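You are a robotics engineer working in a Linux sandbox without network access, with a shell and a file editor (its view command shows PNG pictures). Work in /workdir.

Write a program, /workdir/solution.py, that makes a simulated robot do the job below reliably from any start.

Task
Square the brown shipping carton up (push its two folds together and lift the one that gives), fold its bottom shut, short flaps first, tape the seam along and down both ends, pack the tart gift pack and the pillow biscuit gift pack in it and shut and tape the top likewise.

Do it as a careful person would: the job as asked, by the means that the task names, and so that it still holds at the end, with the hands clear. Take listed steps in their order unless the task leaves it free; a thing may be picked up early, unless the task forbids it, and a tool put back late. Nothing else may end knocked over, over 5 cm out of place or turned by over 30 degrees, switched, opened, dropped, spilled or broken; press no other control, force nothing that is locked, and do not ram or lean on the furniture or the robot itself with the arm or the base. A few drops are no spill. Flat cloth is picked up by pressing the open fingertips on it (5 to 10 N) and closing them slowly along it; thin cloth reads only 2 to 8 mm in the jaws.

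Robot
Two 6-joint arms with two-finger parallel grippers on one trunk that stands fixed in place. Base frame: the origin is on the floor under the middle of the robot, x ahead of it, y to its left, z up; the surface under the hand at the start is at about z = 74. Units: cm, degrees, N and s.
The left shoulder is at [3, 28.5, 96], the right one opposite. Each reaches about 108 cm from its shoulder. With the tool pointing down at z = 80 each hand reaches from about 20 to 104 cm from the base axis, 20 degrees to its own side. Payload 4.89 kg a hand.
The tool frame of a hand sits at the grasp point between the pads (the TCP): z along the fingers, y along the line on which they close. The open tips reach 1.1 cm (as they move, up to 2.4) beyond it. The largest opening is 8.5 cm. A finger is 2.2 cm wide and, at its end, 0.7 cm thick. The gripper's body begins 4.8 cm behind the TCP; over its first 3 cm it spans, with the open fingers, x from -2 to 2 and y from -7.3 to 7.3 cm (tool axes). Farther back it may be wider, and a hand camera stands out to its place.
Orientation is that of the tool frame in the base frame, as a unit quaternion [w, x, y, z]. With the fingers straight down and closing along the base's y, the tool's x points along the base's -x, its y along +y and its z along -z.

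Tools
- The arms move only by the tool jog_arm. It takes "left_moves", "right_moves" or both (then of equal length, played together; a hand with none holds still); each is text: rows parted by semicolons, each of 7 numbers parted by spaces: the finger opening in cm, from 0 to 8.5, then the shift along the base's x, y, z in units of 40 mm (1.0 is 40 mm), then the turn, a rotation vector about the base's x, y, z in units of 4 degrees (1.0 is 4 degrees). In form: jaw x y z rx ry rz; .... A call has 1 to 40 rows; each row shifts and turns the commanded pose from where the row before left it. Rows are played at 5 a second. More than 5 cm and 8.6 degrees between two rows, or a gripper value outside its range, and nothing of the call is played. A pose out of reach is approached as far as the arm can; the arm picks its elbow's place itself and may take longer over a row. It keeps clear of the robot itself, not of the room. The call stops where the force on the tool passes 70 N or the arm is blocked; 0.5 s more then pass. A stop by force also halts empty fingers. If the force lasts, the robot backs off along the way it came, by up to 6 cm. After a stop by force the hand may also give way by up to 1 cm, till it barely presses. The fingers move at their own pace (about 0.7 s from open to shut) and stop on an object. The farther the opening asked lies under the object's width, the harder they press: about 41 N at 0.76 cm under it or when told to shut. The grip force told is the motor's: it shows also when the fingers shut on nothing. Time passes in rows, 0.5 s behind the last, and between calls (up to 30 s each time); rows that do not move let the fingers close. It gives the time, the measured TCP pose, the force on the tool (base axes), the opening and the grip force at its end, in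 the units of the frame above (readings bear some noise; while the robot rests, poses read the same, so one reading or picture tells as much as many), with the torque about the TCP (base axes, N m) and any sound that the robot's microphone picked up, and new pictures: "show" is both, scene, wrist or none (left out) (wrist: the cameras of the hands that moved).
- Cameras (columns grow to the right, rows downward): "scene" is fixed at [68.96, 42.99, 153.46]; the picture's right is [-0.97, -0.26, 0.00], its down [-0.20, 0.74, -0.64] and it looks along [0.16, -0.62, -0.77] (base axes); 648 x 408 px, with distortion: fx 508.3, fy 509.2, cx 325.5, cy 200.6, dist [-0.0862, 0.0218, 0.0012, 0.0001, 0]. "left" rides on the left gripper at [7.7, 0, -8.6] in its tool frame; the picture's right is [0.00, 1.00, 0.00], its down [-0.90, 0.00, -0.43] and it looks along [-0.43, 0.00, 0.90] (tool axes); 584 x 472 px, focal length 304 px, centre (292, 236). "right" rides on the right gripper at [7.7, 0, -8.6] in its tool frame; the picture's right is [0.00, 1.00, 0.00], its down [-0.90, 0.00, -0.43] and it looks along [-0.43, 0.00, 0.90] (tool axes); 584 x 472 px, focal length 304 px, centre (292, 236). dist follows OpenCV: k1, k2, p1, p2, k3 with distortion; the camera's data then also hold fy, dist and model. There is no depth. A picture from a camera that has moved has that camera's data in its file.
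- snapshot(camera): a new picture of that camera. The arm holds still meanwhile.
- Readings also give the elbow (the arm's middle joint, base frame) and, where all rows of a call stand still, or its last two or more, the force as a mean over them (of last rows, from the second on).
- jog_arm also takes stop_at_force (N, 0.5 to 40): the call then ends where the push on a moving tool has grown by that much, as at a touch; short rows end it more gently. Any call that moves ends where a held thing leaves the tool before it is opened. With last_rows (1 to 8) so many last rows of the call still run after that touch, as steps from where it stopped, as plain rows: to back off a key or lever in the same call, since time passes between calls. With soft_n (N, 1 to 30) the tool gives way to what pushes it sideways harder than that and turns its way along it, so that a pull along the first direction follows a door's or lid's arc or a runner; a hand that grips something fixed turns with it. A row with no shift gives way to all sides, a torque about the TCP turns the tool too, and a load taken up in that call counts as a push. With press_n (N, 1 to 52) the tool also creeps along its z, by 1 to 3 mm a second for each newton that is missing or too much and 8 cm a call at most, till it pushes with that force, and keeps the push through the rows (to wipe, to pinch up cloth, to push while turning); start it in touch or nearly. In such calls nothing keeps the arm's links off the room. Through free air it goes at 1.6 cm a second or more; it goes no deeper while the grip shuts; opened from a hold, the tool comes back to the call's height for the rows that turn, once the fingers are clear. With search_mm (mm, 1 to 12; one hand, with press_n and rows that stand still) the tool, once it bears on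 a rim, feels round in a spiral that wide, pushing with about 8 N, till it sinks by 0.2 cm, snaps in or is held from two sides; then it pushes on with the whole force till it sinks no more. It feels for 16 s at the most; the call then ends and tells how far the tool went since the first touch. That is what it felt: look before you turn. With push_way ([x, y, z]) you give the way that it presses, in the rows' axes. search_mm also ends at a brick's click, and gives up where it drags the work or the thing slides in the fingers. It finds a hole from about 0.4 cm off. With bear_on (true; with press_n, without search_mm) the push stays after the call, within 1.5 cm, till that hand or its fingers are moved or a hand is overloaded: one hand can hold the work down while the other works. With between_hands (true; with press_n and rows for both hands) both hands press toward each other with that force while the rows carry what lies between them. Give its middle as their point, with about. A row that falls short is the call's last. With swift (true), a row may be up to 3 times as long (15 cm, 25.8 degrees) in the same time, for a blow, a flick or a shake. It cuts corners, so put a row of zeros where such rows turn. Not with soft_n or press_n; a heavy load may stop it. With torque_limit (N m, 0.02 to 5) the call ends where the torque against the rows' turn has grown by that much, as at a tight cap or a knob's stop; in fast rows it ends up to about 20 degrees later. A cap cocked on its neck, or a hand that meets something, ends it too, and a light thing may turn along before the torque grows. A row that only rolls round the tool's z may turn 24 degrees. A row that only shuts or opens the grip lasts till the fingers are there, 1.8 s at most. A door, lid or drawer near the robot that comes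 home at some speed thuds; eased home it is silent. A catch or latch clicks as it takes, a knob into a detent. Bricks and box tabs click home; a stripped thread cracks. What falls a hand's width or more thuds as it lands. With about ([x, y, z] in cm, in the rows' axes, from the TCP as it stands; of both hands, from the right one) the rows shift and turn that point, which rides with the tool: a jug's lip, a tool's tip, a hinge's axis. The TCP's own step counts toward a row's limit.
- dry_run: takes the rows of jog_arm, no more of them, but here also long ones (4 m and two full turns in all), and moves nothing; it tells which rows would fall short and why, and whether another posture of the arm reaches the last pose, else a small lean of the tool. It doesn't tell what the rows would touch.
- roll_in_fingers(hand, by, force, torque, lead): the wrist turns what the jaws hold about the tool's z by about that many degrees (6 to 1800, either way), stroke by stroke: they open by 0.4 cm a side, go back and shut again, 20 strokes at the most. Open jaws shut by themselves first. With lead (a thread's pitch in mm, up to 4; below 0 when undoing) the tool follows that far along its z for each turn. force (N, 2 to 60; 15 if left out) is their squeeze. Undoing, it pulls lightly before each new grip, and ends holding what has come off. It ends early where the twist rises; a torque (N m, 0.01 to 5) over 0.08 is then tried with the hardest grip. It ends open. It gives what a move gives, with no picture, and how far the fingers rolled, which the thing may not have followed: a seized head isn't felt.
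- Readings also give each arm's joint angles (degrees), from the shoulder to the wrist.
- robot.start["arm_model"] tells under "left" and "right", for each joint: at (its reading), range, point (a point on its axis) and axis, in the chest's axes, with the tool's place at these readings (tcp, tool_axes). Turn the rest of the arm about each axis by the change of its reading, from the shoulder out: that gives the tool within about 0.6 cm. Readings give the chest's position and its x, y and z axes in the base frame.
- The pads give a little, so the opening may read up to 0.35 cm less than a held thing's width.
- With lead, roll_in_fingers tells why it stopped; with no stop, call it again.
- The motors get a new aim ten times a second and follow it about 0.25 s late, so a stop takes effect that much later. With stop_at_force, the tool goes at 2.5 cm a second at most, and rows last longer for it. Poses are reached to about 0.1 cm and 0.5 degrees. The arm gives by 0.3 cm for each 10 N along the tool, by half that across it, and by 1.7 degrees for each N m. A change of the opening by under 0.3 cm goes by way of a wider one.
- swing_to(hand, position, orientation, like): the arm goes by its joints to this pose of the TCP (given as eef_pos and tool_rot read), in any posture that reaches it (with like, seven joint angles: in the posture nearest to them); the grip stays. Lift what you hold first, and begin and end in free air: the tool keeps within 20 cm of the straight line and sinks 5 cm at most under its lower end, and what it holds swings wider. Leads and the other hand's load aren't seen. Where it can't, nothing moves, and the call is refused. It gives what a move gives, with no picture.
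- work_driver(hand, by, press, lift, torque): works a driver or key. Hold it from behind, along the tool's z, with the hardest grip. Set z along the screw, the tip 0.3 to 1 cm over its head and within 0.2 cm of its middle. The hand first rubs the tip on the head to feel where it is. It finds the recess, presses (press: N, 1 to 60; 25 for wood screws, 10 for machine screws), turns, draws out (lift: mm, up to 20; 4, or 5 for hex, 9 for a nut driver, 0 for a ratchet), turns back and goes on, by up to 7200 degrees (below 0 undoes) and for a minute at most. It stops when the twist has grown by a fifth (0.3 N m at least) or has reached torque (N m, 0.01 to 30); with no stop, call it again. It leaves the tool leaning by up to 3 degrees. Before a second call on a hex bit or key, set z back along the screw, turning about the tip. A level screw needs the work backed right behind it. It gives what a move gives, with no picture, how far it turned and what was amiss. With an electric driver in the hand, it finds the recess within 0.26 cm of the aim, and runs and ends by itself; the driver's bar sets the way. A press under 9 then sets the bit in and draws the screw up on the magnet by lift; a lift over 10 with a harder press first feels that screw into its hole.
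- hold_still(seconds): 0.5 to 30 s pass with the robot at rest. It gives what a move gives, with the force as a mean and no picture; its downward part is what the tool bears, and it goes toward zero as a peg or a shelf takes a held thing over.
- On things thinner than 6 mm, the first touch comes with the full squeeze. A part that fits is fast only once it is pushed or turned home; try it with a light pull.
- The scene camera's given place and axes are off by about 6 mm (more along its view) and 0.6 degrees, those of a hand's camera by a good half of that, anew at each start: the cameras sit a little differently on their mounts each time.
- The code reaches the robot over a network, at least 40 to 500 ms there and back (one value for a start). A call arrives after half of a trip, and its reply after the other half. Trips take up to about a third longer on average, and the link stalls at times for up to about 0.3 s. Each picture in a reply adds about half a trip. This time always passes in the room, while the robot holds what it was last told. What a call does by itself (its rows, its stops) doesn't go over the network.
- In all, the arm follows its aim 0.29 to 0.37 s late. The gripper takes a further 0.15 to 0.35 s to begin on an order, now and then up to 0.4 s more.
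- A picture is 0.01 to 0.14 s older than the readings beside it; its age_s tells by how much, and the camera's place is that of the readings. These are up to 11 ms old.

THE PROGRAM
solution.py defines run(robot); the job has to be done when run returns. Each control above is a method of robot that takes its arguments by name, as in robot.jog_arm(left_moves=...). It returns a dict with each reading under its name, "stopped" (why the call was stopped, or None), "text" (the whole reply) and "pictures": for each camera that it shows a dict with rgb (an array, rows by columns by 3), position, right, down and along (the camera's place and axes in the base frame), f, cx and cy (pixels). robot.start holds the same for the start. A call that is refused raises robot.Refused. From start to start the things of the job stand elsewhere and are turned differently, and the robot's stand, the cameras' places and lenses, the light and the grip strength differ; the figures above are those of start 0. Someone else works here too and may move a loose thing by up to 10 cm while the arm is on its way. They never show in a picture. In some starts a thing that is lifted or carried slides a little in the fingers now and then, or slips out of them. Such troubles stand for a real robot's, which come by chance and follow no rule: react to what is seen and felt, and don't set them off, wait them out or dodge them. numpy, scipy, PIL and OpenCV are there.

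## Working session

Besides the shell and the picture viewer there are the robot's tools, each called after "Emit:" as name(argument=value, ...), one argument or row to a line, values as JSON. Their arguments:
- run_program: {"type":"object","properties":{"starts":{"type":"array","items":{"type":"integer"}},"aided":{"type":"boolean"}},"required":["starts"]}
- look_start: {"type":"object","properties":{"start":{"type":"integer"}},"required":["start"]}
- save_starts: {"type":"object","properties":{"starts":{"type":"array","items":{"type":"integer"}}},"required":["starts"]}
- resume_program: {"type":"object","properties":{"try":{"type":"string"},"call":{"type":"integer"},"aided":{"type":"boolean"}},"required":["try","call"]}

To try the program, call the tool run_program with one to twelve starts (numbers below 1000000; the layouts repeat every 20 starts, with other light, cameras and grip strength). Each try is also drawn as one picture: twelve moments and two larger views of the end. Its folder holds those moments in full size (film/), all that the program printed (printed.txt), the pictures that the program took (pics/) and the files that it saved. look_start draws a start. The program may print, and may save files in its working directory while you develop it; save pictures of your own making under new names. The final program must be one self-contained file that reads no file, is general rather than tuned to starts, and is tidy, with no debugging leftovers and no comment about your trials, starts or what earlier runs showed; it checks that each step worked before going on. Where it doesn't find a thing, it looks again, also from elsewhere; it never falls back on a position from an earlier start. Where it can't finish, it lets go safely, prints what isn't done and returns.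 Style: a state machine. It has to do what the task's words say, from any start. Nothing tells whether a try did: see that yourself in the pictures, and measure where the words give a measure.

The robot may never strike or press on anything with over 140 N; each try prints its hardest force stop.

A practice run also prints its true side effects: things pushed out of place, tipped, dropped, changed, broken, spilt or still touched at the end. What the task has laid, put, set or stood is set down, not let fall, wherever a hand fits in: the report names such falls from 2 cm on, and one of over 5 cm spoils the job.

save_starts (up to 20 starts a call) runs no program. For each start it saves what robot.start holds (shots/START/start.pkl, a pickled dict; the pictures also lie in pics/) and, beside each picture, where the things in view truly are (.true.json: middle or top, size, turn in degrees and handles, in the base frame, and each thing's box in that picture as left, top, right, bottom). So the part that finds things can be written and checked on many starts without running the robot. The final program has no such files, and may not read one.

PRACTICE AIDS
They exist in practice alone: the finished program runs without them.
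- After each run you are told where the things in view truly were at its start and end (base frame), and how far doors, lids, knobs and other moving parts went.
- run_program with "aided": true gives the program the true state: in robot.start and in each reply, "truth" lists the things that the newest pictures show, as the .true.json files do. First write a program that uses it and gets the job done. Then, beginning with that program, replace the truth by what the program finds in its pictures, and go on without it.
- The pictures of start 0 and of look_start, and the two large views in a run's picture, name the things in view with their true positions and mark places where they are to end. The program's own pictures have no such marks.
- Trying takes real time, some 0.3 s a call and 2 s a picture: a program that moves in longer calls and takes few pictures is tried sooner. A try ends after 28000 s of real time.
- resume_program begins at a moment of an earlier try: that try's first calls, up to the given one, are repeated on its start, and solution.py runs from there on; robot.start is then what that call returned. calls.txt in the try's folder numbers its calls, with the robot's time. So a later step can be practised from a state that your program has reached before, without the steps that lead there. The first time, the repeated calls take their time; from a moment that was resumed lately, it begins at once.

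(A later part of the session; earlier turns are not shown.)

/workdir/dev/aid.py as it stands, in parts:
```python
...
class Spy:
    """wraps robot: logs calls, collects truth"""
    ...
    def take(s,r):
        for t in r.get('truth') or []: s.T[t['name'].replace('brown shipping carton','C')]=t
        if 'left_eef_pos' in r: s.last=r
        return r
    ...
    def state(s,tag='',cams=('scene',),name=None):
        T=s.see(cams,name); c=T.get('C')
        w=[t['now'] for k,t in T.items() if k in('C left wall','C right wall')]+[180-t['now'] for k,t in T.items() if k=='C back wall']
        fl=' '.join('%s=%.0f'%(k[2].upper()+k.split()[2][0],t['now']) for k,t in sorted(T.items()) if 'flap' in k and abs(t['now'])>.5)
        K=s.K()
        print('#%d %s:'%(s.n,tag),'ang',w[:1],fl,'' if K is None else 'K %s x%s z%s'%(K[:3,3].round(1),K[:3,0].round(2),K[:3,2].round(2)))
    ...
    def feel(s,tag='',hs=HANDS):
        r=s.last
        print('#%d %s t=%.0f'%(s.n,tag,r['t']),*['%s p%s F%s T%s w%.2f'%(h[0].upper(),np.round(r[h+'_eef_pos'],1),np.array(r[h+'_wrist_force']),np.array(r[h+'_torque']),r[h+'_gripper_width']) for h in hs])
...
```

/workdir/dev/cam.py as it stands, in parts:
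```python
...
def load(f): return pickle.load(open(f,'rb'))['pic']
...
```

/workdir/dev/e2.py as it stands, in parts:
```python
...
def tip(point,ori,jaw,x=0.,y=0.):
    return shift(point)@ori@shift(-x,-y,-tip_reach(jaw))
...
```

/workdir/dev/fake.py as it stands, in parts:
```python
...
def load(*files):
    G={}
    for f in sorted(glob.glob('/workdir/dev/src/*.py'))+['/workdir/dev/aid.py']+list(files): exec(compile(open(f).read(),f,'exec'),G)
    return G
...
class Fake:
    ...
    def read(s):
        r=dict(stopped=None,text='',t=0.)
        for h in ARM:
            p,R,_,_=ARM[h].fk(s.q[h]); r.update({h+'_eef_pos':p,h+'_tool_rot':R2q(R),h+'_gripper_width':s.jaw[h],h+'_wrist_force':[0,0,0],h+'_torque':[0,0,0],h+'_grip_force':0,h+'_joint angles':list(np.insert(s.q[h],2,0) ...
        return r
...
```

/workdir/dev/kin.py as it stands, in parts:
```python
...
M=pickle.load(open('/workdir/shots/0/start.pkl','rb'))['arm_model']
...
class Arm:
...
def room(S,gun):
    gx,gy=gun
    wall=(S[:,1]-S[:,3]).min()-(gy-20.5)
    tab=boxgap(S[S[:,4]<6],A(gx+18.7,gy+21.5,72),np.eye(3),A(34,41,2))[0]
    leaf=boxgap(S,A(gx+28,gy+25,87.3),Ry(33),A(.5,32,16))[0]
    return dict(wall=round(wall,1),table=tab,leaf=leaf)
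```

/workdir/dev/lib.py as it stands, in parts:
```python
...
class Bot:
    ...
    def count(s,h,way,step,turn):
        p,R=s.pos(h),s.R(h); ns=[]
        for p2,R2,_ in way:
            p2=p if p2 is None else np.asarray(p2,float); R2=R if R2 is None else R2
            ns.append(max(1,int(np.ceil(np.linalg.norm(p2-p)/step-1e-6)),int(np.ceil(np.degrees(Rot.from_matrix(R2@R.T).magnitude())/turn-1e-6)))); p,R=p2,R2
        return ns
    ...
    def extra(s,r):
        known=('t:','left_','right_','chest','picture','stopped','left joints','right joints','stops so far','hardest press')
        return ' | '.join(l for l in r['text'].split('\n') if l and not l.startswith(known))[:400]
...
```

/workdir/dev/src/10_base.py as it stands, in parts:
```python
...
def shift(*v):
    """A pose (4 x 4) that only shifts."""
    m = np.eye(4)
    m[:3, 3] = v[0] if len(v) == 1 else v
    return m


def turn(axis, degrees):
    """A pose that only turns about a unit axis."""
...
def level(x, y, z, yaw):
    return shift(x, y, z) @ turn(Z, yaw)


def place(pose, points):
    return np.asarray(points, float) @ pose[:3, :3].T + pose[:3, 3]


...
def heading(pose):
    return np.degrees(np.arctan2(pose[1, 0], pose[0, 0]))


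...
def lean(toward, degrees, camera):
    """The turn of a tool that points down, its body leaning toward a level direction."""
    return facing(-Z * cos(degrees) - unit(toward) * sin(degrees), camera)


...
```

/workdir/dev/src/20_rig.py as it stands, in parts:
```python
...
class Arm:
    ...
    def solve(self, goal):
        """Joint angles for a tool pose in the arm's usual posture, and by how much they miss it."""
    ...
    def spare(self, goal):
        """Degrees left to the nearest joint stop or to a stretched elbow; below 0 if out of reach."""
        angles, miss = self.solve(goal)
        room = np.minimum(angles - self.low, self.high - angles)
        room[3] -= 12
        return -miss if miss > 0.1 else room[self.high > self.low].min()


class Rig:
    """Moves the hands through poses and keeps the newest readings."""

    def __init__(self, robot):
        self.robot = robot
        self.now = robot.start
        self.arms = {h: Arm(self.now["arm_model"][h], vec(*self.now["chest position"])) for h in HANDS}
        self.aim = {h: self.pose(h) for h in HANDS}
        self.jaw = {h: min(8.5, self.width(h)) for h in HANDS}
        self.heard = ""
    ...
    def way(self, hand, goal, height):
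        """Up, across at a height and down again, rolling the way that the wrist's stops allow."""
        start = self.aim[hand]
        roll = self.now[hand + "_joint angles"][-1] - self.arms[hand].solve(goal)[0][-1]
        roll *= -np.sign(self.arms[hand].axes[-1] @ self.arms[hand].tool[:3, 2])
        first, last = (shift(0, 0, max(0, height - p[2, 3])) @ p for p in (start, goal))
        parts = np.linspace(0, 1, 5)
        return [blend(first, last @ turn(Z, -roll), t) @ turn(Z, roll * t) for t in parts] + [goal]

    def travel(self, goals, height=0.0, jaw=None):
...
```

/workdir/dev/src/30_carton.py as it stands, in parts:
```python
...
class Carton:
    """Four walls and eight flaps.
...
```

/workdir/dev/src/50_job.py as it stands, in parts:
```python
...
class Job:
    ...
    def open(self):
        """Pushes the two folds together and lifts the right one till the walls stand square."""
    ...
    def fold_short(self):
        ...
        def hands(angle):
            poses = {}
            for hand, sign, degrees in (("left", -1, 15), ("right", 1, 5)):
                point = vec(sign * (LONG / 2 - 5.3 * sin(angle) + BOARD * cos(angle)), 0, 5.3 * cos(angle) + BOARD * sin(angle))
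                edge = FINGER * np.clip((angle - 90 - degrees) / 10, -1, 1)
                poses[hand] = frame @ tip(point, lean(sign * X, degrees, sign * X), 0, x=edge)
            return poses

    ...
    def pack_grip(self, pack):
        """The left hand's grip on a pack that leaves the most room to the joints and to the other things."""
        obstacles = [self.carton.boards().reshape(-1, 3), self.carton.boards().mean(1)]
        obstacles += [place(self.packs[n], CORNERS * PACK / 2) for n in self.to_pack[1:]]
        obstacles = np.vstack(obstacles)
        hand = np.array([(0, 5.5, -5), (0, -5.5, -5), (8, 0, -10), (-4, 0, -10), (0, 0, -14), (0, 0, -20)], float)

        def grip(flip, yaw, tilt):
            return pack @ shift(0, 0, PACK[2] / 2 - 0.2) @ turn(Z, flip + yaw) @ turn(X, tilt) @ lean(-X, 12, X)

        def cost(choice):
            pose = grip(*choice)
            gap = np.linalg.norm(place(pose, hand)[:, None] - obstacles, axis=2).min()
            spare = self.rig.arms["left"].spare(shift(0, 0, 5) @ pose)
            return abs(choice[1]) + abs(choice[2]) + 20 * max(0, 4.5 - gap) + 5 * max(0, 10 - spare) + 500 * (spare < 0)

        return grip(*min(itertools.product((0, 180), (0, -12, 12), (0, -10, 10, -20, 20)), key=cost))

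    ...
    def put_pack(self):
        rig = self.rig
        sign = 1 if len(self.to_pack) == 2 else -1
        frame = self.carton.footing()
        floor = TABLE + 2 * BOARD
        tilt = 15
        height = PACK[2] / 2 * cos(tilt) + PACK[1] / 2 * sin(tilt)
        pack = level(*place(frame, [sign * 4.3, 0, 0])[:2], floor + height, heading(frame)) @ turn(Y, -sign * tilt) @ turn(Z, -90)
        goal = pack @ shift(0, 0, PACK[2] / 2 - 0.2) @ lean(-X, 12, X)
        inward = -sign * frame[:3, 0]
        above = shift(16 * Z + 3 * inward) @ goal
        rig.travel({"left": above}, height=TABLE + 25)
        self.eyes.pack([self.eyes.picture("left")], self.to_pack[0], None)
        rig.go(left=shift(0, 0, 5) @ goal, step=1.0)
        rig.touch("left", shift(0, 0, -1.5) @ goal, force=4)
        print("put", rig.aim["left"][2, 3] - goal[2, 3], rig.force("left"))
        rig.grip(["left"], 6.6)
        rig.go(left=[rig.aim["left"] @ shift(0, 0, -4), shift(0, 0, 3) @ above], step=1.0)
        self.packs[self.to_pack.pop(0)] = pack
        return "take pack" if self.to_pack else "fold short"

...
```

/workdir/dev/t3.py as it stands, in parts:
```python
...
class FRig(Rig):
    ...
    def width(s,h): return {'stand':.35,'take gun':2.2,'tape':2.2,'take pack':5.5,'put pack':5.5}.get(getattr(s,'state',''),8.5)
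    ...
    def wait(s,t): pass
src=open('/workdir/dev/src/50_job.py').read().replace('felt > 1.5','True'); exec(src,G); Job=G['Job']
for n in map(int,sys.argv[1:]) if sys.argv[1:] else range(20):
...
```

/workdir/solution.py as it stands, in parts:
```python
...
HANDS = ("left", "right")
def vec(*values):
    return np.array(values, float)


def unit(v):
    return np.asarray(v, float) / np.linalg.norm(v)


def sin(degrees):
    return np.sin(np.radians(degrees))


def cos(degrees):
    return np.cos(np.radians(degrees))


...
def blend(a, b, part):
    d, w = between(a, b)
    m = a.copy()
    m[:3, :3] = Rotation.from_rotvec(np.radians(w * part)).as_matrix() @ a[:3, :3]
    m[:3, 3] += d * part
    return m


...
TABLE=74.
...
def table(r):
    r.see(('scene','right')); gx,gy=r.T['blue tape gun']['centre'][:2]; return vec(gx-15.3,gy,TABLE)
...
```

```bash
cd /workdir && cat dev/cam.py dev/mont.py dev/last.sh dev/layouts.py; python3 dev/layouts.py; python3 - <<'E'
import json
print(json.dumps(json.load(open('/workdir/shots/3/pics/000_scene.true.json')))[:3500])
E
```

```text
import numpy as np, cv2, pickle
def ray(p,uv):
    uv=np.atleast_2d(np.asarray(uv,float))
    K=np.array([[p['f'],0,p['cx']],[0,p.get('fy',p['f']),p['cy']],[0,0,1]])
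    n=cv2.undistortPoints(uv.reshape(-1,1,2),K,np.asarray(p.get('dist',np.zeros(5)),float)).reshape(-1,2)
    return n[:,:1]*np.asarray(p['right'])+n[:,1:]*np.asarray(p['down'])+np.asarray(p['along'])
def onz(p,uv,z):
    d=ray(p,uv); o=np.asarray(p['position']); return o+d*((z-o[2])/d[:,2])[:,None]
def proj(p,P):
    P=np.asarray(P,float); sh=P.shape[:-1]; d=P.reshape(-1,3)-np.asarray(p['position'])
    z=d@np.asarray(p['along']); x=d@np.asarray(p['right'])/z; y=d@np.asarray(p['down'])/z
    if p.get('dist') is not None:
        k1,k2,p1,p2,k3=p['dist']; r=x*x+y*y; g=1+k1*r+k2*r*r+k3*r**3
        x,y=x*g+2*p1*x*y+p2*(r+2*x*x),y*g+p1*(r+2*y*y)+2*p2*x*y
    return np.stack([p['f']*x+p['cx'],p.get('fy',p['f'])*y+p['cy']],-1).reshape(*sh,2)
def ortho(p,x0,x1,y0,y1,z,res,grid=0):
    # up in the picture = +x, left = +y
    xs=np.arange(x1,x0,-res); ys=np.arange(y1,y0,-res)
    X,Y=np.meshgrid(xs,ys,indexing='ij'); uv=proj(p,np.stack([X,Y,X*0+z],-1)).astype('float32')
    im=cv2.remap(np.asarray(p['rgb']).astype('uint8'),uv[...,0],uv[...,1],cv2.INTER_CUBIC)
    if grid:
        o=im.copy()
        for x in np.arange(np.ceil(x0/grid)*grid,x1,grid):
            r=int(round((x1-x)/res)); cv2.line(o,(0,r),(im.shape[1],r),(255,255,0),1); cv2.putText(im,'%g'%x,(0,r),0,.4,(255,255,255))
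        for y in np.arange(np.ceil(y0/grid)*grid,y1,grid):
            c=int(round((y1-y)/res)); cv2.line(o,(c,0),(c,im.shape[0]),(255,255,0),1); cv2.putText(im,'%g'%y,(c,10),0,.4,(255,255,255))
        im=cv2.addWeighted(o,.3,im,.7,0)
    return im
def load(f): return pickle.load(open(f,'rb'))['pic']
def plane(p,o,ea,eb,a0,a1,b0,b1,res,grid=0,gain=1.):
    # picture right = ea, picture up = eb
    As=np.arange(a0,a1,res); Bs=np.arange(b1,b0,-res)
    Bb,Aa=np.meshgrid(Bs,As,indexing='ij'); P=np.asarray(o)+Aa[...,None]*np.asarray(ea)+Bb[...,None]*np.asarray(eb)
    uv=proj(p,P).astype('float32')
    im=cv2.remap(np.asarray(p['rgb']).astype('uint8'),uv[...,0],uv[...,1],cv2.INTER_CUBIC)
    im=(255*np.clip(im/255.,0,1)**(1/gain)).astype('uint8')
    if grid:
        q=im.copy()
        for x in np.arange(np.ceil(b0/grid)*grid,b1,grid):
            r=int(round((b1-x)/res)); cv2.line(q,(0,r),(im.shape[1],r),(255,255,0),1); cv2.putText(im,'%g'%x,(0,r),0,.4,(255,255,255))
        for y in np.arange(np.ceil(a0/grid)*grid,a1,grid):
            c=int(round((y-a0)/res)); cv2.line(q,(c,0),(c,im.shape[0]),(255,255,0),1); cv2.putText(im,'%g'%y,(c,10),0,.4,(255,255,255))
        im=cv2.addWeighted(q,.25,im,.75,0)
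    return im
import sys
from PIL import Image, ImageDraw
def mont(files,out,cols=3,scale=1.0):
    ims=[Image.open(f).convert('RGB') for f in files]
    ims=[i.resize((int(i.width*scale),int(i.height*scale)),Image.LANCZOS) for i in ims]
    w=max(i.width for i in ims); h=max(i.height for i in ims)
    cols=min(cols,len(ims))
    W=Image.new('RGB',(w*cols,h*((len(ims)+cols-1)//cols)))
    for k,(i,f) in enumerate(zip(ims,files)):
        ImageDraw.Draw(i).text((3,3),f.split('/')[-1],fill=(255,255,0)); W.paste(i,((k%cols)*w,(k//cols)*h))
    W.save(out)
if __name__=='__main__':
    mont(sys.argv[3:],'/workdir/v/m.png',int(sys.argv[1]),float(sys.argv[2]))
#!/bin/bash
# prints last run's text, and montage of pictures with given prefix
D=$(ls -d /workdir/runs/*/ | tail -1)
if [ -n "$1" ]; then python3 /workdir/dev/mont.py ${2:-3} ${3:-1} $(ls -v $D$1*.png); fi
echo $D
import json,pickle,numpy as np,cv2,sys
sys.path.insert(0,'/workdir/dev')
from cam import *
from PIL import Image
L={}
ims=[]
for s in range(20):
    T={}
    for c in ('scene','left','right'):
        for t in json.load(open(f'/workdir/shots/{s}/pics/000_{c}.true.json'))['things']: T[t['name']]=t
    g=np.array(T['blue tape gun']['centre'][:2]); O=g-[15.3,0]
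    def box(c,yaw,a,b): 
        e=np.array([np.cos(np.radians(yaw)),np.sin(np.radians(yaw))]); n=np.array([-e[1],e[0]]); return np.array([c+e*i*a/2+n*j*b/2 for i,j in((1,1),(1,-1),(-1,-1),(-1,1))])
    c=T['brown shipping carton']; e=np.array([np.cos(np.radians(c['yaw'])),np.sin(np.radians(c['yaw']))]); cc=np.array(c['centre'][:2])+7*e-O
    out=[]
    for n in('tart gift pack','pillow biscuit gift pack'):
        B=box(np.array(T[n]['centre'][:2])-O,T[n]['yaw'],12.5,5.6); out.append('x %.0f..%.0f y %.0f..%.0f'%(B[:,0].min(),B[:,0].max(),B[:,1].min(),B[:,1].max()))
    l=T.get('carton leaflet')
    print(s,O.round(0),'flat',cc.round(1),c['yaw'],out,(np.array(l['centre'][:2])-O,l['yaw'],l['size']) if l else '')
    d=pickle.load(open(f'/workdir/shots/{s}/start.pkl','rb'))
    ims.append(ortho(d['pictures']['scene'],O[0]-5,O[0]+60,O[1]-25,O[1]+70,74,.25,10)[:260,:380])
Image.fromarray(np.vstack([np.hstack(ims[i*5:i*5+5]) for i in range(4)])).save('/workdir/v/m.png')
0 [ 64. -50.] flat [21.3 27.2] -124.0 ['x 1..14 y 46..53', 'x 23..36 y 46..54'] 
1 [ 59. -44.] flat [24.6 25.8] -87.0 ['x 9..22 y 48..59', 'x 25..38 y 49..61'] 
2 [ 49. -54.] flat [16.5 28.1] -90.0 ['x 4..16 y 51..57', 'x 24..33 y 47..61'] (array([50.9, 28.1]), -90.0, [42.0, 19.3, 26.5])
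3 [ 64. -44.] flat [15.8 26.6] -76.0 ['x 5..18 y 46..54', 'x 23..36 y 50..56'] 
4 [ 64. -44.] flat [14.  27.9] -92.0 ['x 10..23 y 53..60', 'x 27..40 y 47..53'] 
5 [ 64. -54.] flat [18.1 29.7] -1.0 ['x 2..11 y 47..60', 'x 20..30 y 46..60'] 
6 [ 54. -40.] flat [17.3 26.3] -111.0 ['x 2..13 y 47..60', 'x 26..38 y 46..60'] 
7 [ 54. -44.] flat [13.8 27.6] -84.0 ['x 10..18 y 47..60', 'x 28..41 y 46..53'] (array([45.5, 21.3]), -98.0, [42.0, 19.3, 26.5])
8 [ 49. -44.] flat [18.  26.9] -80.0 ['x 4..16 y 50..56', 'x 21..35 y 47..58'] (array([49.5, 26.9]), -97.0, [42.0, 19.3, 26.5])
9 [ 64. -50.] flat [19.1 28.8] -81.0 ['x 5..18 y 54..60', 'x 27..38 y 49..62'] 
10 [ 64. -54.] flat [10.6 26.1] -78.0 ['x 5..11 y 47..59', 'x 23..36 y 53..60'] 
11 [ 49. -40.] flat [14.2 26.7] -71.0 ['x 7..14 y 48..61', 'x 30..39 y 47..60'] (array([50.6, 21.3]), -79.0, [42.0, 19.3, 26.5])
12 [ 59. -40.] flat [25.3 26.3] -69.0 ['x -0..11 y 45..58', 'x 26..39 y 51..58'] 
13 [ 59. -50.] flat [14.1 26.1] -84.0 ['x 5..19 y 49..62', 'x 30..44 y 49..59'] 
14 [ 64. -44.] flat [ 9.6 26.1] -94.0 ['x 3..17 y 49..58', 'x 22..34 y 48..61'] 
15 [ 54. -40.] flat [ 9.5 31.2] -87.0 ['x 10..24 y 51..60', 'x 26..39 y 44..54'] 
16 [ 64. -44.] flat [10.2 26.9] -96.0 ['x 2..9 y 48..60', 'x 22..36 y 51..60'] 
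17 [ 59. -50.] flat [17.3 25.7] -77.0 ['x 2..16 y 48..58', 'x 24..32 y 46..59'] 
18 [ 54. -44.] flat [18.1 28. ] -92.0 ['x 1..14 y 47..59', 'x 28..38 y 46..60'] 
19 [ 59. -44.] flat [17.3 29.2] -91.0 ['x 7..21 y 51..59', 'x 26..39 y 52..58'] 
{"time_s": 0.0, "things": [{"name": "brown shipping carton", "centre": [78.1, -11.1, 74.2], "size": [20.0, 10.1, 0.4], "yaw": -76.0, "tilt": 0, "foot_top_z": [74.0, 74.3]}, {"name": "tart gift pack", "centre": [75.8, 5.2, 75.9], "size": [12.5, 5.6, 3.8], "yaw": 11.0, "tilt": 0, "foot_top_z": [74.0, 77.8], "box": [210, 178, 241, 240]}, {"name": "brown shipping carton inside", "top": [73.8, -12.2, 81.3], "size": [18.8, 12.8], "yaw": -76.0}, {"name": "pillow biscuit gift pack", "centre": [93.3, 8.4, 75.9], "size": [12.5, 5.6, 3.8], "yaw": -1.0, "tilt": 0, "foot_top_z": [74.0, 77.8], "box": [204, 106, 240, 164]}, {"name": "blue tape gun", "centre": [79.3, -44.5, 76.9], "size": [30.7, 12.5, 5.8], "yaw": 2.0, "tilt": 0, "foot_top_z": [74.0, 79.8], "handles": [[70.1, -46.6, 76.9]], "box": [424, 140, 483, 282]}, {"name": "brown shipping carton back bottom flap", "centre": [73.1, -26.8, 75.1], "handles": [[71.2, -30.5, 75.1]], "moves": "turns", "axis": [0.24, -0.97, 0.0], "pivot": [76.5, -25.9, 75.1], "now": 0.0, "shut_open": [90.0, 0.0], "box": [325, 211, 419, 256]}, {"name": "brown shipping carton back wall", "centre": [81.5, -24.7, 75.1], "moves": "turns", "axis": [-0.97, -0.24, 0.0], "pivot": [83.8, -34.4, 74.9], "now": 178.0, "shut_open": [90.0, 0.0], "box": [315, 167, 413, 225]}, {"name": "brown shipping carton left bottom flap", "centre": [69.4, -10.2, 74.8], "handles": [[67.3, -13.0, 74.9]], "moves": "turns", "axis": [0.24, -0.97, 0.03], "pivot": [72.9, -9.3, 74.8], "now": 0.0, "shut_open": [90.0, 0.0], "box": [260, 223, 326, 265]},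 {"name": "brown shipping carton back top flap", "centre": [89.8, -22.7, 75.1], "handles": [[92.5, -22.0, 75.1]], "moves": "turns", "axis": [-0.24, 0.97, 0.0], "pivot": [86.4, -23.5, 75.1], "now": 0.0, "shut_open": [90.0, 0.0], "box": [313, 140, 402, 181]}, {"name": "brown shipping carton front bottom flap", "centre": [69.7, -13.2, 74.2], "handles": [[66.3, -10.7, 74.2]], "moves": "turns", "axis": [-0.24, 0.97, 0.0], "pivot": [73.2, -12.3, 74.2], "now": 0.0, "shut_open": [90.0, 0.0], "box": [264, 225, 354, 267]}, {"name": "brown shipping carton left wall", "centre": [77.4, -8.2, 74.8], "moves": "turns", "axis": [-0.97, -0.24, 0.0], "pivot": [79.1, -15.0, 74.9], "now": 2.0, "shut_open": [90.0, 0.0], "box": [253, 183, 322, 234]}]}
```

```bash
cd /workdir/dev && cat kin.py && python3 - <<'E'
from fake import *
G=load(); globals().update({k:v for k,v in G.items() if not k.startswith('__')})
A=Arm(kin.M['left'],vec(0,0,96))
for (x,y) in((72,-23),(70,-20),(72,-18.5),(66,-8)):
  for off,tilt in((5,20),(-2.6,-4),(-2.6,0),(-2.6,6)):
    out=[]
    for slant in (12,20,28):
        frame=level(x,y,0,-6)
        pack = level(*place(frame, [off, 0, 0])[:2], 77, heading(frame)) @ turn(Y, -tilt) @ turn(Z, -90)
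        goal = pack @ shift(0, 0, PACK[2] / 2 - 0.2) @ lean(-X, slant, X)
        out.append([round(A.spare(shift(0,0,h)@goal)) for h in (0,8,16)])
    print(x,y,off,tilt,out,A.solve(goal)[0].round(),goal[:3,2].round(2),goal[:3,0].round(2))
E
```

```text
import numpy as np, pickle
from lib import *
M=pickle.load(open('/workdir/shots/0/start.pkl','rb'))['arm_model']
IDX=[0,1,3,4,5,6]
def rod(a,t):
    K=np.array([[0,-a[2],a[1]],[a[2],0,-a[0]],[-a[1],a[0],0]]); return np.eye(3)+np.sin(t)*K+(1-np.cos(t))*K@K
class Arm:
    def __init__(s,h):
        m=M[h]; s.h=h; s.q0=np.array(m['at'])[IDX]; s.P=np.array(m['point'])[IDX]+[0,0,96]; s.ax=np.array([unit(a) for a in np.array(m['axis'])[IDX]])
        s.tcp=np.array(m['tcp'])+[0,0,96]; s.Rt=np.array(m['tool_axes']).T; s.lim=np.array(m['range'])[IDX]
    def fk(s,q):
        R=np.eye(3); t=np.zeros(3); P=[];AX=[]
        for i in range(6):
            p=R@s.P[i]+t; a=R@s.ax[i]; P.append(p); AX.append(a)
            Q=rod(a,np.radians(q[i]-s.q0[i])); R=Q@R; t=Q@(t-p)+p
        return R@s.tcp+t,R@s.Rt,np.array(P),np.array(AX)
    def ik(s,p,R,q):
        q=np.array(q,float)
        for it in range(40):
            p1,R1,P,AX=s.fk(q); e=np.r_[p-p1,20*Rot.from_matrix(R@R1.T).as_rotvec()]
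            if np.linalg.norm(e)<.02: break
            J=np.vstack([np.cross(AX,p1-P).T,20*AX.T]); d=np.degrees(np.linalg.solve(J.T@J+1.*np.eye(6),J.T@e))
            q=np.clip(q+d*min(1,15/np.abs(d).max()),s.lim[:,0],s.lim[:,1])
        return q,np.linalg.norm(e)
    def track(s,way,q=None):
        q=s.q0 if q is None else q; out=[]
        for p,R in way:
            p0,R0,_,_=s.fk(q); w=Rot.from_matrix(R@R0.T).as_rotvec(); n=int(max(np.linalg.norm(p-p0)/5,np.linalg.norm(w)/.2))+1
            for k in range(1,n+1): q,e=s.ik(p0+(p-p0)*k/n,Rot.from_rotvec(w*k/n).as_matrix()@R0,q)
            out.append((q,e))
        return out
    def balls(s,q,jaw=4):
        p,R,P,AX=s.fk(q); inw=unit(P[4]-P[3]); S=[]
        def cap(a,b,r,name):
            for t in np.linspace(0,1,int(np.linalg.norm(b-a)/2)+2): S.append((*(a+(b-a)*t),r,name))
        cap(P[1],P[2]+inw*13.2,6,0); cap(P[2]-inw*1,P[2]+inw*14,6,0)
        cap(P[2],P[3],4.5,1); cap(P[3]-inw*2,P[4],4.3,2)
        w=p-R[:,2]*24.2; d=unit(w-P[4]); cap(P[4]-d*2,w,4.2,3); cap(w-R[:,2]*2,p-R[:,2]*12,4,4)
        L=lambda x,y,z: p+R@A(x,y,z)
        cap(L(4,0,-11.5),L(8,0,-9.9),1.9,5); cap(L(-4,0,-11),L(-4,0,-9.5),2.1,5)
        for g in (1,-1):
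            cap(L(0,g*(jaw/2+.4),1.2),L(0,g*(jaw/2+.6),-1),1.,6); cap(L(0,g*(jaw/2+1.2),-2.5),L(0,g*5.6,-7),1.6,5); cap(L(0,g*5.6,-7),L(0,0,-8),1.8,5)
        return np.array(S)
ARM={h:Arm(h) for h in ('left','right')}
def gap(a,b):
    D=np.linalg.norm(a[:,None,:3]-b[None,:,:3],axis=2)-a[:,None,3]-b[None,:,3]; i,j=np.unravel_index(D.argmin(),D.shape); return round(D[i,j],1),int(a[i,4]),int(b[j,4])
def boxgap(S,c,R,half):
    d=np.abs((S[:,:3]-c)@R)-half; D=np.linalg.norm(np.maximum(d,0),axis=1)+np.minimum(d.max(1),0)-S[:,3]; return round(D.min(),1),int(S[D.argmin(),4])
def room(S,gun):
    gx,gy=gun
    wall=(S[:,1]-S[:,3]).min()-(gy-20.5)
    tab=boxgap(S[S[:,4]<6],A(gx+18.7,gy+21.5,72),np.eye(3),A(34,41,2))[0]
    leaf=boxgap(S,A(gx+28,gy+25,87.3),Ry(33),A(.5,32,16))[0]
    return dict(wall=round(wall,1),table=tab,leaf=leaf)
72 -23 5 20 [[28, 26, 20], [33, 32, 27], [37, 36, 32]] [ 30.  67.   0.  51. 148.  72. 114.] [ 0.25 -0.5  -0.83] [-0.25 -0.86  0.44]
72 -23 -2.6 -4 [[20, 15, 2], [29, 25, 18], [35, 33, 27]] [ 30.  64.   0.  49. 122.  63. 117.] [-0.11 -0.46 -0.88] [-0.06 -0.88  0.47]
72 -23 -2.6 0 [[26, 22, 13], [34, 31, 24], [39, 37, 32]] [ 30.  63.   0.  53. 129.  65. 117.] [-0.05 -0.47 -0.88] [-0.09 -0.88  0.47]
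72 -23 -2.6 6 [[34, 31, 24], [40, 38, 32], [45, 43, 39]] [ 31.  61.   0.  59. 138.  67. 117.] [ 0.04 -0.48 -0.88] [-0.14 -0.87  0.47]
70 -20 5 20 [[40, 38, 34], [44, 43, 39], [47, 47, 44]] [ 29.  63.   0.  61. 153.  72. 113.] [ 0.25 -0.5  -0.83] [-0.25 -0.86  0.44]
70 -20 -2.6 -4 [[34, 30, 23], [41, 38, 32], [46, 44, 39]] [ 29.  59.   0.  60. 127.  63. 116.] [-0.11 -0.46 -0.88] [-0.06 -0.88  0.47]
70 -20 -2.6 0 [[39, 36, 29], [45, 42, 37], [49, 48, 43]] [ 29.  58.   0.  63. 133.  64. 116.] [-0.05 -0.47 -0.88] [-0.09 -0.88  0.47]
70 -20 -2.6 6 [[45, 42, 37], [50, 48, 43], [54, 53, 49]] [ 30.  57.   0.  68. 142.  67. 116.] [ 0.04 -0.48 -0.88] [-0.14 -0.87  0.47]
72 -18.5 5 20 [[38, 37, 32], [43, 41, 37], [46, 45, 42]] [ 28.  63.   0.  60. 152.  71. 112.] [ 0.25 -0.5  -0.83] [-0.25 -0.86  0.44]
72 -18.5 -2.6 -4 [[32, 28, 20], [39, 36, 29], [44, 42, 37]] [ 27.  60.   0.  58. 125.  63. 114.] [-0.11 -0.46 -0.88] [-0.06 -0.88  0.47]
72 -18.5 -2.6 0 [[37, 34, 27], [43, 40, 35], [48, 46, 41]] [ 28.  59.   0.  62. 132.  64. 114.] [-0.05 -0.47 -0.88] [-0.09 -0.88  0.47]
72 -18.5 -2.6 6 [[44, 41, 35], [49, 47, 42], [53, 51, 47]] [ 28.  57.   0.  67. 141.  66. 114.] [ 0.04 -0.48 -0.88] [-0.14 -0.87  0.47]
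66 -8 5 20 [[62, 65, 63], [62, 67, 66], [61, 66, 68]] [ 22.  51.   0.  86. 164.  69. 106.] [ 0.25 -0.5  -0.83] [-0.25 -0.86  0.44]
66 -8 -2.6 -4 [[63, 60, 55], [65, 65, 60], [65, 67, 65]] [ 22.  47.   0.  85. 136.  62. 108.] [-0.11 -0.46 -0.88] [-0.06 -0.88  0.47]
66 -8 -2.6 0 [[63, 63, 59], [65, 65, 64], [64, 66, 67]] [ 22.  46.   0.  88. 142.  63. 108.] [-0.05 -0.47 -0.88] [-0.09 -0.88  0.47]
66 -8 -2.6 6 [[63, 63, 63], [63, 65, 65], [60, 62, 65]] [ 23.  45.   0.  92. 151.  65. 109.] [ 0.04 -0.48 -0.88] [-0.14 -0.87  0.47]
```

```bash
cd /workdir/dev && python3 - <<'E'
s=open('src/50_job.py').read()
s=s.replace('''            for hand, sign, degrees in (("left", -1, 15), ("right", 1, 5)):
                point = vec(sign * (LONG / 2 - 5.3 * sin(angle) + BOARD * cos(angle)), 0, 5.3 * cos(angle) + BOARD * sin(angle))
                edge = FINGER * np.clip((angle - 90 - degrees) / 10, -1, 1)
                poses[hand] = frame @ tip(point, lean(sign * X, degrees, sign * X), 0, x=edge)''','''            for hand, sign, degrees in (("left", -1, 21), ("right", 1, 4)):
                point = vec(sign * (LONG / 2 - 5.3 * sin(angle) + BOARD * cos(angle)), sign * 1.2,
                            5.3 * cos(angle) + BOARD * sin(angle))
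                edge = FINGER * np.clip((angle - 90 - degrees) / 10, -1, 1)
                poses[hand] = frame @ tip(point, turn(X, 8 * sign) @ lean(sign * X, degrees, sign * X), 0, x=edge)''')
s=s.replace('''        sign = 1 if len(self.to_pack) == 2 else -1
''','''        offset, tilt = (5.0, 20) if len(self.to_pack) == 2 else (-2.4, 0)
''').replace('''        tilt = 15
        height''','''        height''').replace('[sign * 4.3, 0, 0]','[offset, 0, 0]').replace('turn(Y, -sign * tilt)','turn(Y, -tilt)').replace('''        inward = -sign * frame[:3, 0]
        above = shift(16 * Z + 3 * inward) @ goal''','''        above = shift(16 * Z - 0.6 * offset * frame[:3, 0]) @ goal''')
open('src/50_job.py','w').write(s)
E
(python3 t3.py 0 1 2 3 4 5 6 7 8 9 > /tmp/a.txt 2>&1 & python3 t3.py 10 11 12 13 14 15 16 17 18 19 > /tmp/b.txt 2>&1; wait); cat /tmp/a.txt /tmp/b.txt
```

```text
layout 0
   fold long0: arms -0.3(5/5)
   put pack1: Lelbow 8.6
   fold long1: arms -0.3(5/5)
layout 1
   fold long0: arms -0.3(5/5)
   take pack1: Lleaf 0.9
   fold long1: arms -0.3(5/5)
layout 2
   stand0: Rtable 0.8
   fold long0: arms -0.3(5/5)
   fold short1: Rlim 1.7(j6)
   fold long1: Rlim 2.7(j6), arms -0.3(5/5)
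   tape1: Rerr -4.0
layout 3
   fold long0: arms -0.3(5/5)
   put pack1: Lerr -6.0, Lelbow 2.0
   fold long1: arms -0.3(5/5)
layout 4
   fold long0: arms -0.3(5/5)
   take pack1: Lelbow 4.2, Lleaf 0.2
   put pack1: Lerr -10.2, Lelbow 2.0
   fold long1: arms -0.3(5/5)
layout 5
   fold long0: arms -0.3(5/5)
   take pack1: Lerr -1.0, Lelbow 2.0
   put pack1: Lerr -11.6, Lelbow 2.0
   fold short1: Lelbow 7.6, Rlim 1.6(j6)
   fold long1: Rlim 2.5(j6), arms -0.3(5/5)
layout 6
   stand0: Rtable 0.9
   fold long0: arms -0.3(5/5)
   take pack1: Ljump -27.1, Lerr -0.6, Lelbow 2.0, Lleaf -0.5
   put pack1: Lerr -12.5, Lelbow 2.0
   fold long1: arms -0.3(5/5)
layout 7
   stand0: Rtable 0.9
   fold long0: arms -0.3(5/5)
   take pack1: Lleaf -0.8
   fold long1: arms -0.3(5/5)
layout 8
   stand0: Rtable 0.8
   fold long0: arms -0.3(5/5)
   fold long1: arms -0.3(5/5)
layout 9
   fold long0: arms -0.3(5/5)
   take pack1: Lleaf -0.4
   put pack1: Lelbow 12.3
   fold long1: arms -0.3(5/5)
layout 10
   fold long0: arms -0.3(5/5)
   put pack1: Lerr -6.6, Lelbow 2.0
   fold short1: Lelbow 7.6, Rlim 1.6(j6)
   fold long1: Rlim 2.5(j6), arms -0.3(5/5)
layout 11
   stand0: Rtable 0.8
   fold long0: arms -0.3(5/5)
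   take pack1: Lleaf -2.1
   fold long1: arms -0.3(5/5)
layout 12
   open0: Rwall 0.7
   fold long0: arms -0.3(5/5)
   fold long1: arms -0.3(5/5)
layout 13
   fold long0: arms -0.3(5/5)
   take pack1: Lleaf -1.4
   fold long1: arms -0.3(5/5)
   put gun back1: Rjump -25.7
layout 14
   fold long0: arms -0.3(5/5)
   fold long1: arms -0.3(5/5)
layout 15
   stand0: Rtable 0.9
   fold long0: arms -0.3(5/5)
   take pack1: Lleaf -0.3
   fold long1: arms -0.3(5/5)
layout 16
   fold long0: arms -0.3(5/5)
   fold long1: arms -0.3(5/5)
layout 17
   fold long0: arms -0.3(5/5)
   fold long1: arms -0.3(5/5)
   put gun back1: Rjump -25.7
layout 18
   stand0: Rtable 0.9
   fold long0: arms -0.3(5/5)
   take pack1: Lleaf -1.3
   fold long1: arms -0.3(5/5)
layout 19
   fold long0: arms -0.3(5/5)
   take pack1: Lleaf 0.8
   fold long1: arms -0.3(5/5)
```

```bash
cd /workdir/dev && python3 - <<'E'
s=open('src/50_job.py').read()
s=s.replace('''turn(X, 8 * sign) @ lean(sign * X, degrees, sign * X), 0, x=edge)''','''turn(X, 8 * sign) @ lean(sign * X, degrees, camera), 0, x=edge)''')
s=s.replace('''for hand, sign, degrees in (("left", -1, 21), ("right", 1, 4)):''','''for hand, sign, degrees, camera in (("left", -1, 21, -X), ("right", 1, 4, X - 0.3 * Y)):''')
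s=s.replace('''        obstacles = np.vstack(obstacles)
''','''        obstacles += [[(self.table[0] + 36 + 0.65 * z, self.table[1] + y, TABLE + z)
                       for y in range(36, 51, 2) for z in range(0, 27, 2)]]
        obstacles = np.vstack(obstacles)
''')
open('src/50_job.py','w').write(s)
s=open('src/20_rig.py').read()
s=s.replace('''        return [blend(first, last @ turn(Z, -roll), t) @ turn(Z, roll * t) for t in parts] + [goal]
''','''        poses = [blend(first, last @ turn(Z, -roll), t) @ turn(Z, roll * t) for t in parts]
        return [self.arms[hand].within_reach(pose) for pose in poses] + [goal]
''')
s=s.replace('''        return -miss if miss > 0.1 else room[self.high > self.low].min()
''','''        return -miss if miss > 0.1 else room[self.high > self.low].min()

    def within_reach(self, pose):
        """The pose, drawn toward the shoulder as far as it takes to keep the elbow bent."""
        inward = unit((self.points[0] - pose[:3, 3]) * [1, 1, 0])
        for _ in range(12):
            angles, miss = self.solve(pose)
            if miss < 0.1 and angles[3] > 22:
                break
            pose = shift(1.5 * inward) @ pose
        return pose
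''')
open('src/20_rig.py','w').write(s)
E
cat > truth.py <<'E'
import os
class TruthEyes:
    def __init__(s,robot): s.robot=robot; s.job=None
    def picture(s,camera):
        r=s.robot.snapshot(camera=camera); p=dict(r['pictures'][camera]); p['truth']=r.get('truth'); p['name']=camera
        p['tools']={h:s.job.rig.pose(h) for h in HANDS}; p['jaws']={h:s.job.rig.width(h) for h in HANDS}; p['joints']={h:s.job.rig.now[h+'_joint angles'] for h in HANDS}
        return p
    def keep(s,kind,pictures,**k):
        s.robot.T={}
        for p in pictures: s.robot.take(p)
        pickle.dump(dict(kind=kind,pictures=pictures,state=s.job.state,**k),open('see_%03d_%s.pkl'%(s.robot.n,kind),'wb'))
    def thing(s,n):
        if n not in s.robot.T: s.robot.snapshot(camera='scene')
        t=s.robot.T[n]; return level(*t['centre'],t['yaw'])
    def true_carton(s,guess):
        K=s.robot.K()
        if K is None: s.robot.snapshot(camera='scene'); K=s.robot.K()
        F=np.zeros((2,4)) if guess is None else guess.flaps.copy()
        for e,en in enumerate(('bottom','top')):
            for i,w in enumerate(('left','right','front','back')):
                t=s.robot.T.get('C %s %s flap'%(w,en))
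                if t: F[e,i]=t['now']
        print('#%d see'%s.robot.n,K[:3,3].round(1),'x',K[:3,0].round(2),'z',K[:3,2].round(2),'a%.0f'%s.robot.ang,F.round().astype(int).tolist())
        return Carton(K,s.robot.ang,F)
    def everything(s,pictures):
        s.keep('all',pictures); g=s.thing('blue tape gun')
        return vec(g[0,3]-15.3,g[1,3]),g@shift(13.95,-4.9,0),s.true_carton(None),{k:s.thing(n) for k,n in NAMES.items()}
    def carton(s,pictures,guess):
        s.keep('carton',pictures,guess=(guess.pose,guess.angle,guess.flaps)); return s.true_carton(guess)
    def gun(s,pictures,guess):
        s.keep('gun',pictures,guess=guess); return s.thing('blue tape gun')@shift(13.95,-4.9,0)
    def pack(s,pictures,name,guess):
        s.keep('pack',pictures,guess=guess,name=name); return s.thing(NAMES[name])
    def __getattr__(s,n):
        def f(p,*a):
            s.keep(n,p if isinstance(p,list) else [p],args=[(x.pose,x.angle,x.flaps) if isinstance(x,Carton) else x for x in a])
        return f
NAMES={'tart':'tart gift pack','pillow':'pillow biscuit gift pack'}
def run(robot):
    spy=Spy(robot); job=Job(spy); state='survey'
    if TRUE_EYES: job.eyes=TruthEyes(spy); job.eyes.job=job
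    if RESUME:
        d=pickle.load(open(RESUME,'rb')); spy.n=d.pop('n'); state=d.pop('state'); job.rig.aim=d.pop('aim'); job.rig.jaw=d.pop('jaw'); job.rig.arms={h:Arm(d['model'][h],vec(*d['chest'])) for h in HANDS}
        d['carton']=Carton(*d['carton']); job.__dict__.update(d)
    else: job.model=robot.start['arm_model']; job.chest=robot.start['chest position']
    while state and state!=UNTIL:
        job.state=state
        if job.carton is not None:
            d={k:v for k,v in job.__dict__.items() if k not in('rig','eyes')}; c=job.carton
            d.update(carton=(c.pose,c.angle,c.flaps),n=spy.n,aim=job.rig.aim,jaw=job.rig.jaw); pickle.dump(d,open('state_%d.pkl'%spy.n,'wb'))
        print('== %s @%d t%.0f'%(state,spy.n,spy.last['t']))
        try: state=getattr(job,state.replace(' ','_'))()
        except Trouble as e:
            print('TROUBLE',e); spy.feel(); spy.state('end',('scene','left','right'),'trouble'); return
E
cat > build.py <<'E'
"""build.py: final; build.py dev [r=RUN:CALL] [u=STATE] [real] [extra.py]"""
import sys,glob
src=''.join(open(f).read() for f in sorted(glob.glob('/workdir/dev/src/*.py')))
A=sys.argv[1:]
if A:
    o=dict(a.split('=') for a in A if '=' in a); res=None
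    if 'r' in o:
        run,call=o['r'].split(':'); d=glob.glob('/workdir/runs/%03d_*'%int(run))[0]; res=glob.glob(d+'/state_%s.pkl'%call)[0]
    src+='\n\nRESUME=%r; UNTIL=%r; TRUE_EYES=%r\n'%(res,o.get('u','').replace('_',' '),'real' not in A)
    src+=''.join(open(f).read()+'\n' for f in ['/workdir/dev/aid.py','/workdir/dev/truth.py']+[a for a in A if a.endswith('.py')])
open('/workdir/solution.py','w').write(src)
E
python3 - <<'E'
s=open('/workdir/dev/src/20_rig.py').read()
print(s.count('arm_model'))
import pickle
d=pickle.load(open('/workdir/shots/0/start.pkl','rb')); print(d.keys())
E
grep -n "arm_model" /workdir/runs/015_start19/printed.txt | head -2
python3 build.py dev; (python3 t3.py 4 5 > /tmp/a.txt 2>&1 & python3 t3.py 6 2 > /tmp/b.txt 2>&1; wait); cat /tmp/a.txt /tmp/b.txt
```

```text
1
dict_keys(['stopped', 'text', 't', 'left_eef_pos', 'left_tool_rot', 'left_wrist_force', 'left_torque', 'left_gripper_width', 'left_grip_force', 'left_joint angles', 'left_elbow', 'right_eef_pos', 'right_tool_rot', 'right_wrist_force', 'right_torque', 'right_gripper_width', 'right_grip_force', 'right_joint angles', 'right_elbow', 'chest position', 'chest axes', 'pictures', 'arm_model'])
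layout 4
   fold long0: arms -0.3(5/5)
   take pack1: Lleaf 0.2
   fold long1: arms -0.3(5/5)
layout 5
   fold long0: arms -0.3(5/5)
   put pack1: Lelbow 7.6
   fold long1: arms -0.3(5/5)
layout 6
   stand0: Rtable 0.9
   fold long0: arms -0.3(5/5)
   take pack1: Lleaf -0.5
   fold long1: arms -0.3(5/5)
layout 2
   stand0: Rtable 0.8
   fold long0: arms -0.3(5/5)
   fold long1: arms -0.3(5/5)
   tape1: Rerr -4.0
```

```bash
cd /workdir/dev && python3 - <<'E'
s=open('truth.py').read()
s=s.replace('''    spy=Spy(robot); job=Job(spy); state='survey'
''','''    spy=Spy(robot); state='survey'
    if RESUME:
        d=pickle.load(open(RESUME,'rb')); spy.start=dict(spy.start); spy.start['arm_model']=d['model']; spy.start['chest position']=d['chest']
        if 'left_eef_pos' not in spy.start: spy.start.update(d['now']); spy.last=spy.start
    job=Job(spy)
''').replace('''job.rig.arms={h:Arm(d['model'][h],vec(*d['chest'])) for h in HANDS}''','''d.pop('now')''').replace("aim=job.rig.aim,","aim=job.rig.aim,now={k:v for k,v in job.rig.now.items() if k not in('pictures','truth')},")
open('truth.py','w').write(s)
E
python3 build.py dev
```

```text
(no output)
```

Emit:
run_program(
  starts=[19],
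  aided=true,
)

```text
start 19: the program ran to its end; ended at 254 s after 96 calls; force stops 0; side effects: parcel back bottom is still touched; parcel front bottom is still touched; parcel gun is still touched; picture: runs/016_start19/film.png
truly, at the start (base frame, cm): brown shipping carton middle [76.4, -8.3, 74.2], turned -91.0 degrees; tart gift pack middle [73.0, 10.5, 75.9], turned 12.0 degrees; brown shipping carton inside top [72.0, -8.2, 81.3], turned -91.0 degrees; pillow biscuit gift pack middle [91.5, 10.1, 75.9], turned 178.0 degrees; brown shipping carton back bottom flap middle [67.5, -22.1, 75.1], turned to 0.0 degrees (shut 90.0, open 0.0); blue tape gun middle [74.3, -44.5, 76.9], turned 2.0 degrees; brown shipping carton back wall middle [76.1, -22.3, 75.1], turned to 178.0 degrees (shut 90.0, open 0.0); brown shipping carton back top flap middle [84.7, -22.5, 75.1], turned to 0.0 degrees (shut 90.0, open 0.0); brown shipping carton front bottom flap middle [67.8, -8.2, 74.2], turned to 0.0 degrees (shut 90.0, open 0.0); brown shipping carton left bottom flap middle [68.3, -5.1, 74.8], turned to 0.0 degrees (shut 90.0, open 0.0); brown shipping carton left wall middle [76.5, -5.3, 74.8], turned to 2.0 degrees (shut 90.0, open 0.0); brown shipping carton front top flap middle [85.1, -8.5, 74.2], turned to 0.0 degrees (shut 90.0, open 0.0); brown shipping carton left top flap middle [84.7, -5.5, 74.8], turned to 0.0 degrees (shut 90.0, open 0.0)
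truly, at the end (base frame, cm): brown shipping carton middle [59.7, -8.6, 86.1], turned -58.0 degrees; brown shipping carton inside top [65.7, -4.8, 90.6], turned -58.0 degrees; pillow biscuit gift pack middle [91.5, 10.1, 75.9], turned 178.0 degrees; brown shipping carton back bottom flap middle [69.2, -3.4, 91.2], turned to 90.3 degrees (shut 90.0, open 0.0); brown shipping carton right bottom flap middle [69.6, -10.6, 90.8], turned to 90.0 degrees (shut 90.0, open 0.0); brown shipping carton front bottom flap middle [62.7, -6.7, 91.2], turned to 90.3 degrees (shut 90.0, open 0.0); brown shipping carton left bottom flap middle [62.3, 0.4, 90.8], turned to 90.0 degrees (shut 90.0, open 0.0); blue tape gun middle [55.7, -11.4, 98.8], turned -43.0 degrees; brown shipping carton back wall middle [72.2, -1.5, 86.1], turned to 92.8 degrees (shut 90.0, open 0.0); brown shipping carton left wall middle [60.5, 3.6, 86.1], turned to 87.2 degrees (shut 90.0, open 0.0); brown shipping carton back top flap middle [72.1, -1.6, 77.5], turned to 1.0 degrees (shut 90.0, open 0.0); brown shipping carton front top flap middle [59.7, -8.6, 77.5], turned to -0.3 degrees (shut 90.0, open 0.0); brown shipping carton left top flap middle [60.5, 3.6, 77.9], turned to 0.0 degrees (shut 90.0, open 0.0); carton leaflet middle [111.5, -10.5, 87.3], turned -94.0 degrees
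truly, parts that move: brown shipping carton back bottom flap turns from 90 (shut) to 0 (open) degrees: 0 at the start, -3.5 to 90.3 on the way, 90.3 at the end; brown shipping carton back wall turns from 90 (shut) to 0 (open) degrees: 178 at the start, 45.4 to 178 on the way, 92.8 at the end; brown shipping carton back top flap turns from 90 (shut) to 0 (open) degrees: 0 at the start, -0.9 to 5.2 on the way, 1 at the end; brown shipping carton front bottom flap turns from 90 (shut) to 0 (open) degrees: 0 at the start, -1.1 to 90.3 on the way, 90.3 at the end; brown shipping carton left bottom flap turns from 90 (shut) to 0 (open) degrees: 0 at the start, -29.5 to 142.9 on the way, 90 at the end; brown shipping carton left wall turns from 90 (shut) to 0 (open) degrees: 2 at the start, 2 to 134.7 on the way, 87.2 at the end; brown shipping carton front top flap turns from 90 (shut) to 0 (open) degrees: 0 at the start, -1.7 to 2.5 on the way, -0.3 at the end; brown shipping carton left top flap turns from 90 (shut) to 0 (open) degrees: 0 at the start, 0 to 0 on the way, 0 at the end
== survey @0 t0
#4 see [ 76.3 -15.3  74.7] x [-0.02 -1.    0.  ] z [-1.    0.02 -0.  ] a2 [[0, 0, 0, 0], [0, 0, 0, 0]]
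== lay out @4 t3
#7 see [ 76.3 -15.3  74.7] x [-0.02 -1.    0.  ] z [-1.    0.02 -0.  ] a2 [[0, 0, 0, 0], [0, 0, 0, 0]]
#16 see [ 64.3 -19.9  74.7] x [ 0.01 -1.    0.  ] z [-1.   -0.01 -0.  ] a2 [[0, 0, 0, 0], [0, 0, 0, 0]]
== open @16 t28
== stand @27 t62
#30 see [ 68.9 -17.8  79.3] x [ 0.01 -1.   -0.  ] z [-1.   -0.01 -0.  ] a45 [[0, 0, 0, 0], [0, 0, 0, 0]]
== fold short @45 t110
#48 see [ 67.5 -13.1  86.1] x [ 0.95 -0.32 -0.  ] z [ 0. -0.  1.] a88 [[-8, 10, 0, -1], [0, 0, 0, 1]]
== fold long @53 t152
#56 see [ 67.6 -13.2  86.1] x [ 0.96 -0.28 -0.  ] z [ 0. -0.  1.] a91 [[87, 83, -1, -1], [0, 0, 1, 0]]
== take gun @62 t177
== tape @69 t192
roll 10.35 -5.5 90 0 felt 1.9 gap -0.25 [0. 0. 0.]
roll 10.35 -0.8 90 0 felt 3.3 gap -0.07 [0.   0.25 0.  ]
roll 10.35 0 40 0 felt 3.3 gap -0.13 [0.   0.32 0.  ]
roll 8.85 0 0 0 felt 4.4 gap 0.00 [-0.09  0.41  0.  ]
roll 2.5 0 0 0 felt 5.0 gap 0.03 [-0.09  0.41  0.  ]
roll -1.0 0 0 0.0 felt 3.2 gap -0.14 [-0.06  0.4   0.  ]
roll -4.0 0 0 20.625 felt 0.2 gap -0.30 [-0.2   0.41  0.  ]
roll -4.0 0 0 20.625 felt -0.0 gap -0.41 [-0.76  0.61  0.  ]
roll -4.0 0 0 20.625 felt -0.1 gap -0.24 [-1.43  0.86  0.  ]
roll -4.0 0 0 20.625 felt 0.9 gap -0.23 [-1.94  1.04 -0.  ]
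roll -4.0 0 0 20.625 felt 1.2 gap -0.24 [-2.44  1.23  0.  ]
roll -4.0 0 0 20.625 felt 1.9 gap -0.25 [-2.95  1.41  0.01]
roll -7.0 0 0 41.25 felt 0.2 gap -0.35 [-3.18  1.49  0.01]
roll -7.0 0 0 41.25 felt 0.2 gap -0.42 [-3.67  1.92  0.01]
roll -7.0 0 0 41.25 felt 0.2 gap -0.35 [-4.21  2.39  0.01]
roll -7.0 0 0 41.25 felt -0.1 gap -0.42 [-4.7   2.82  0.01]
roll -7.0 0 0 41.25 felt 0.1 gap -0.43 [-5.25  3.29  0.01]
roll -7.0 0 0 41.25 felt 0.2 gap -0.34 [-5.8   3.77  0.  ]
TROUBLE the roller does not meet the carton
#93  t=253 L p[67.5 -7.2 93.7] F[-0.3  0.5 10.7] T[-0.01  0.09  0.02] w4.65 R p[ 50.6  -8.  103. ] F[ 0.4 -0.8 -5.2] T[0.17 0.26 0.01] w2.19
#96 end: ang [87.2] Bb=90 Bt=1 Fb=90 Lb=90 Rb=90 K [65.9 -5.1 86.1] x[ 0.53 -0.85 -0.  ] z[ 0. -0.  1.]
```

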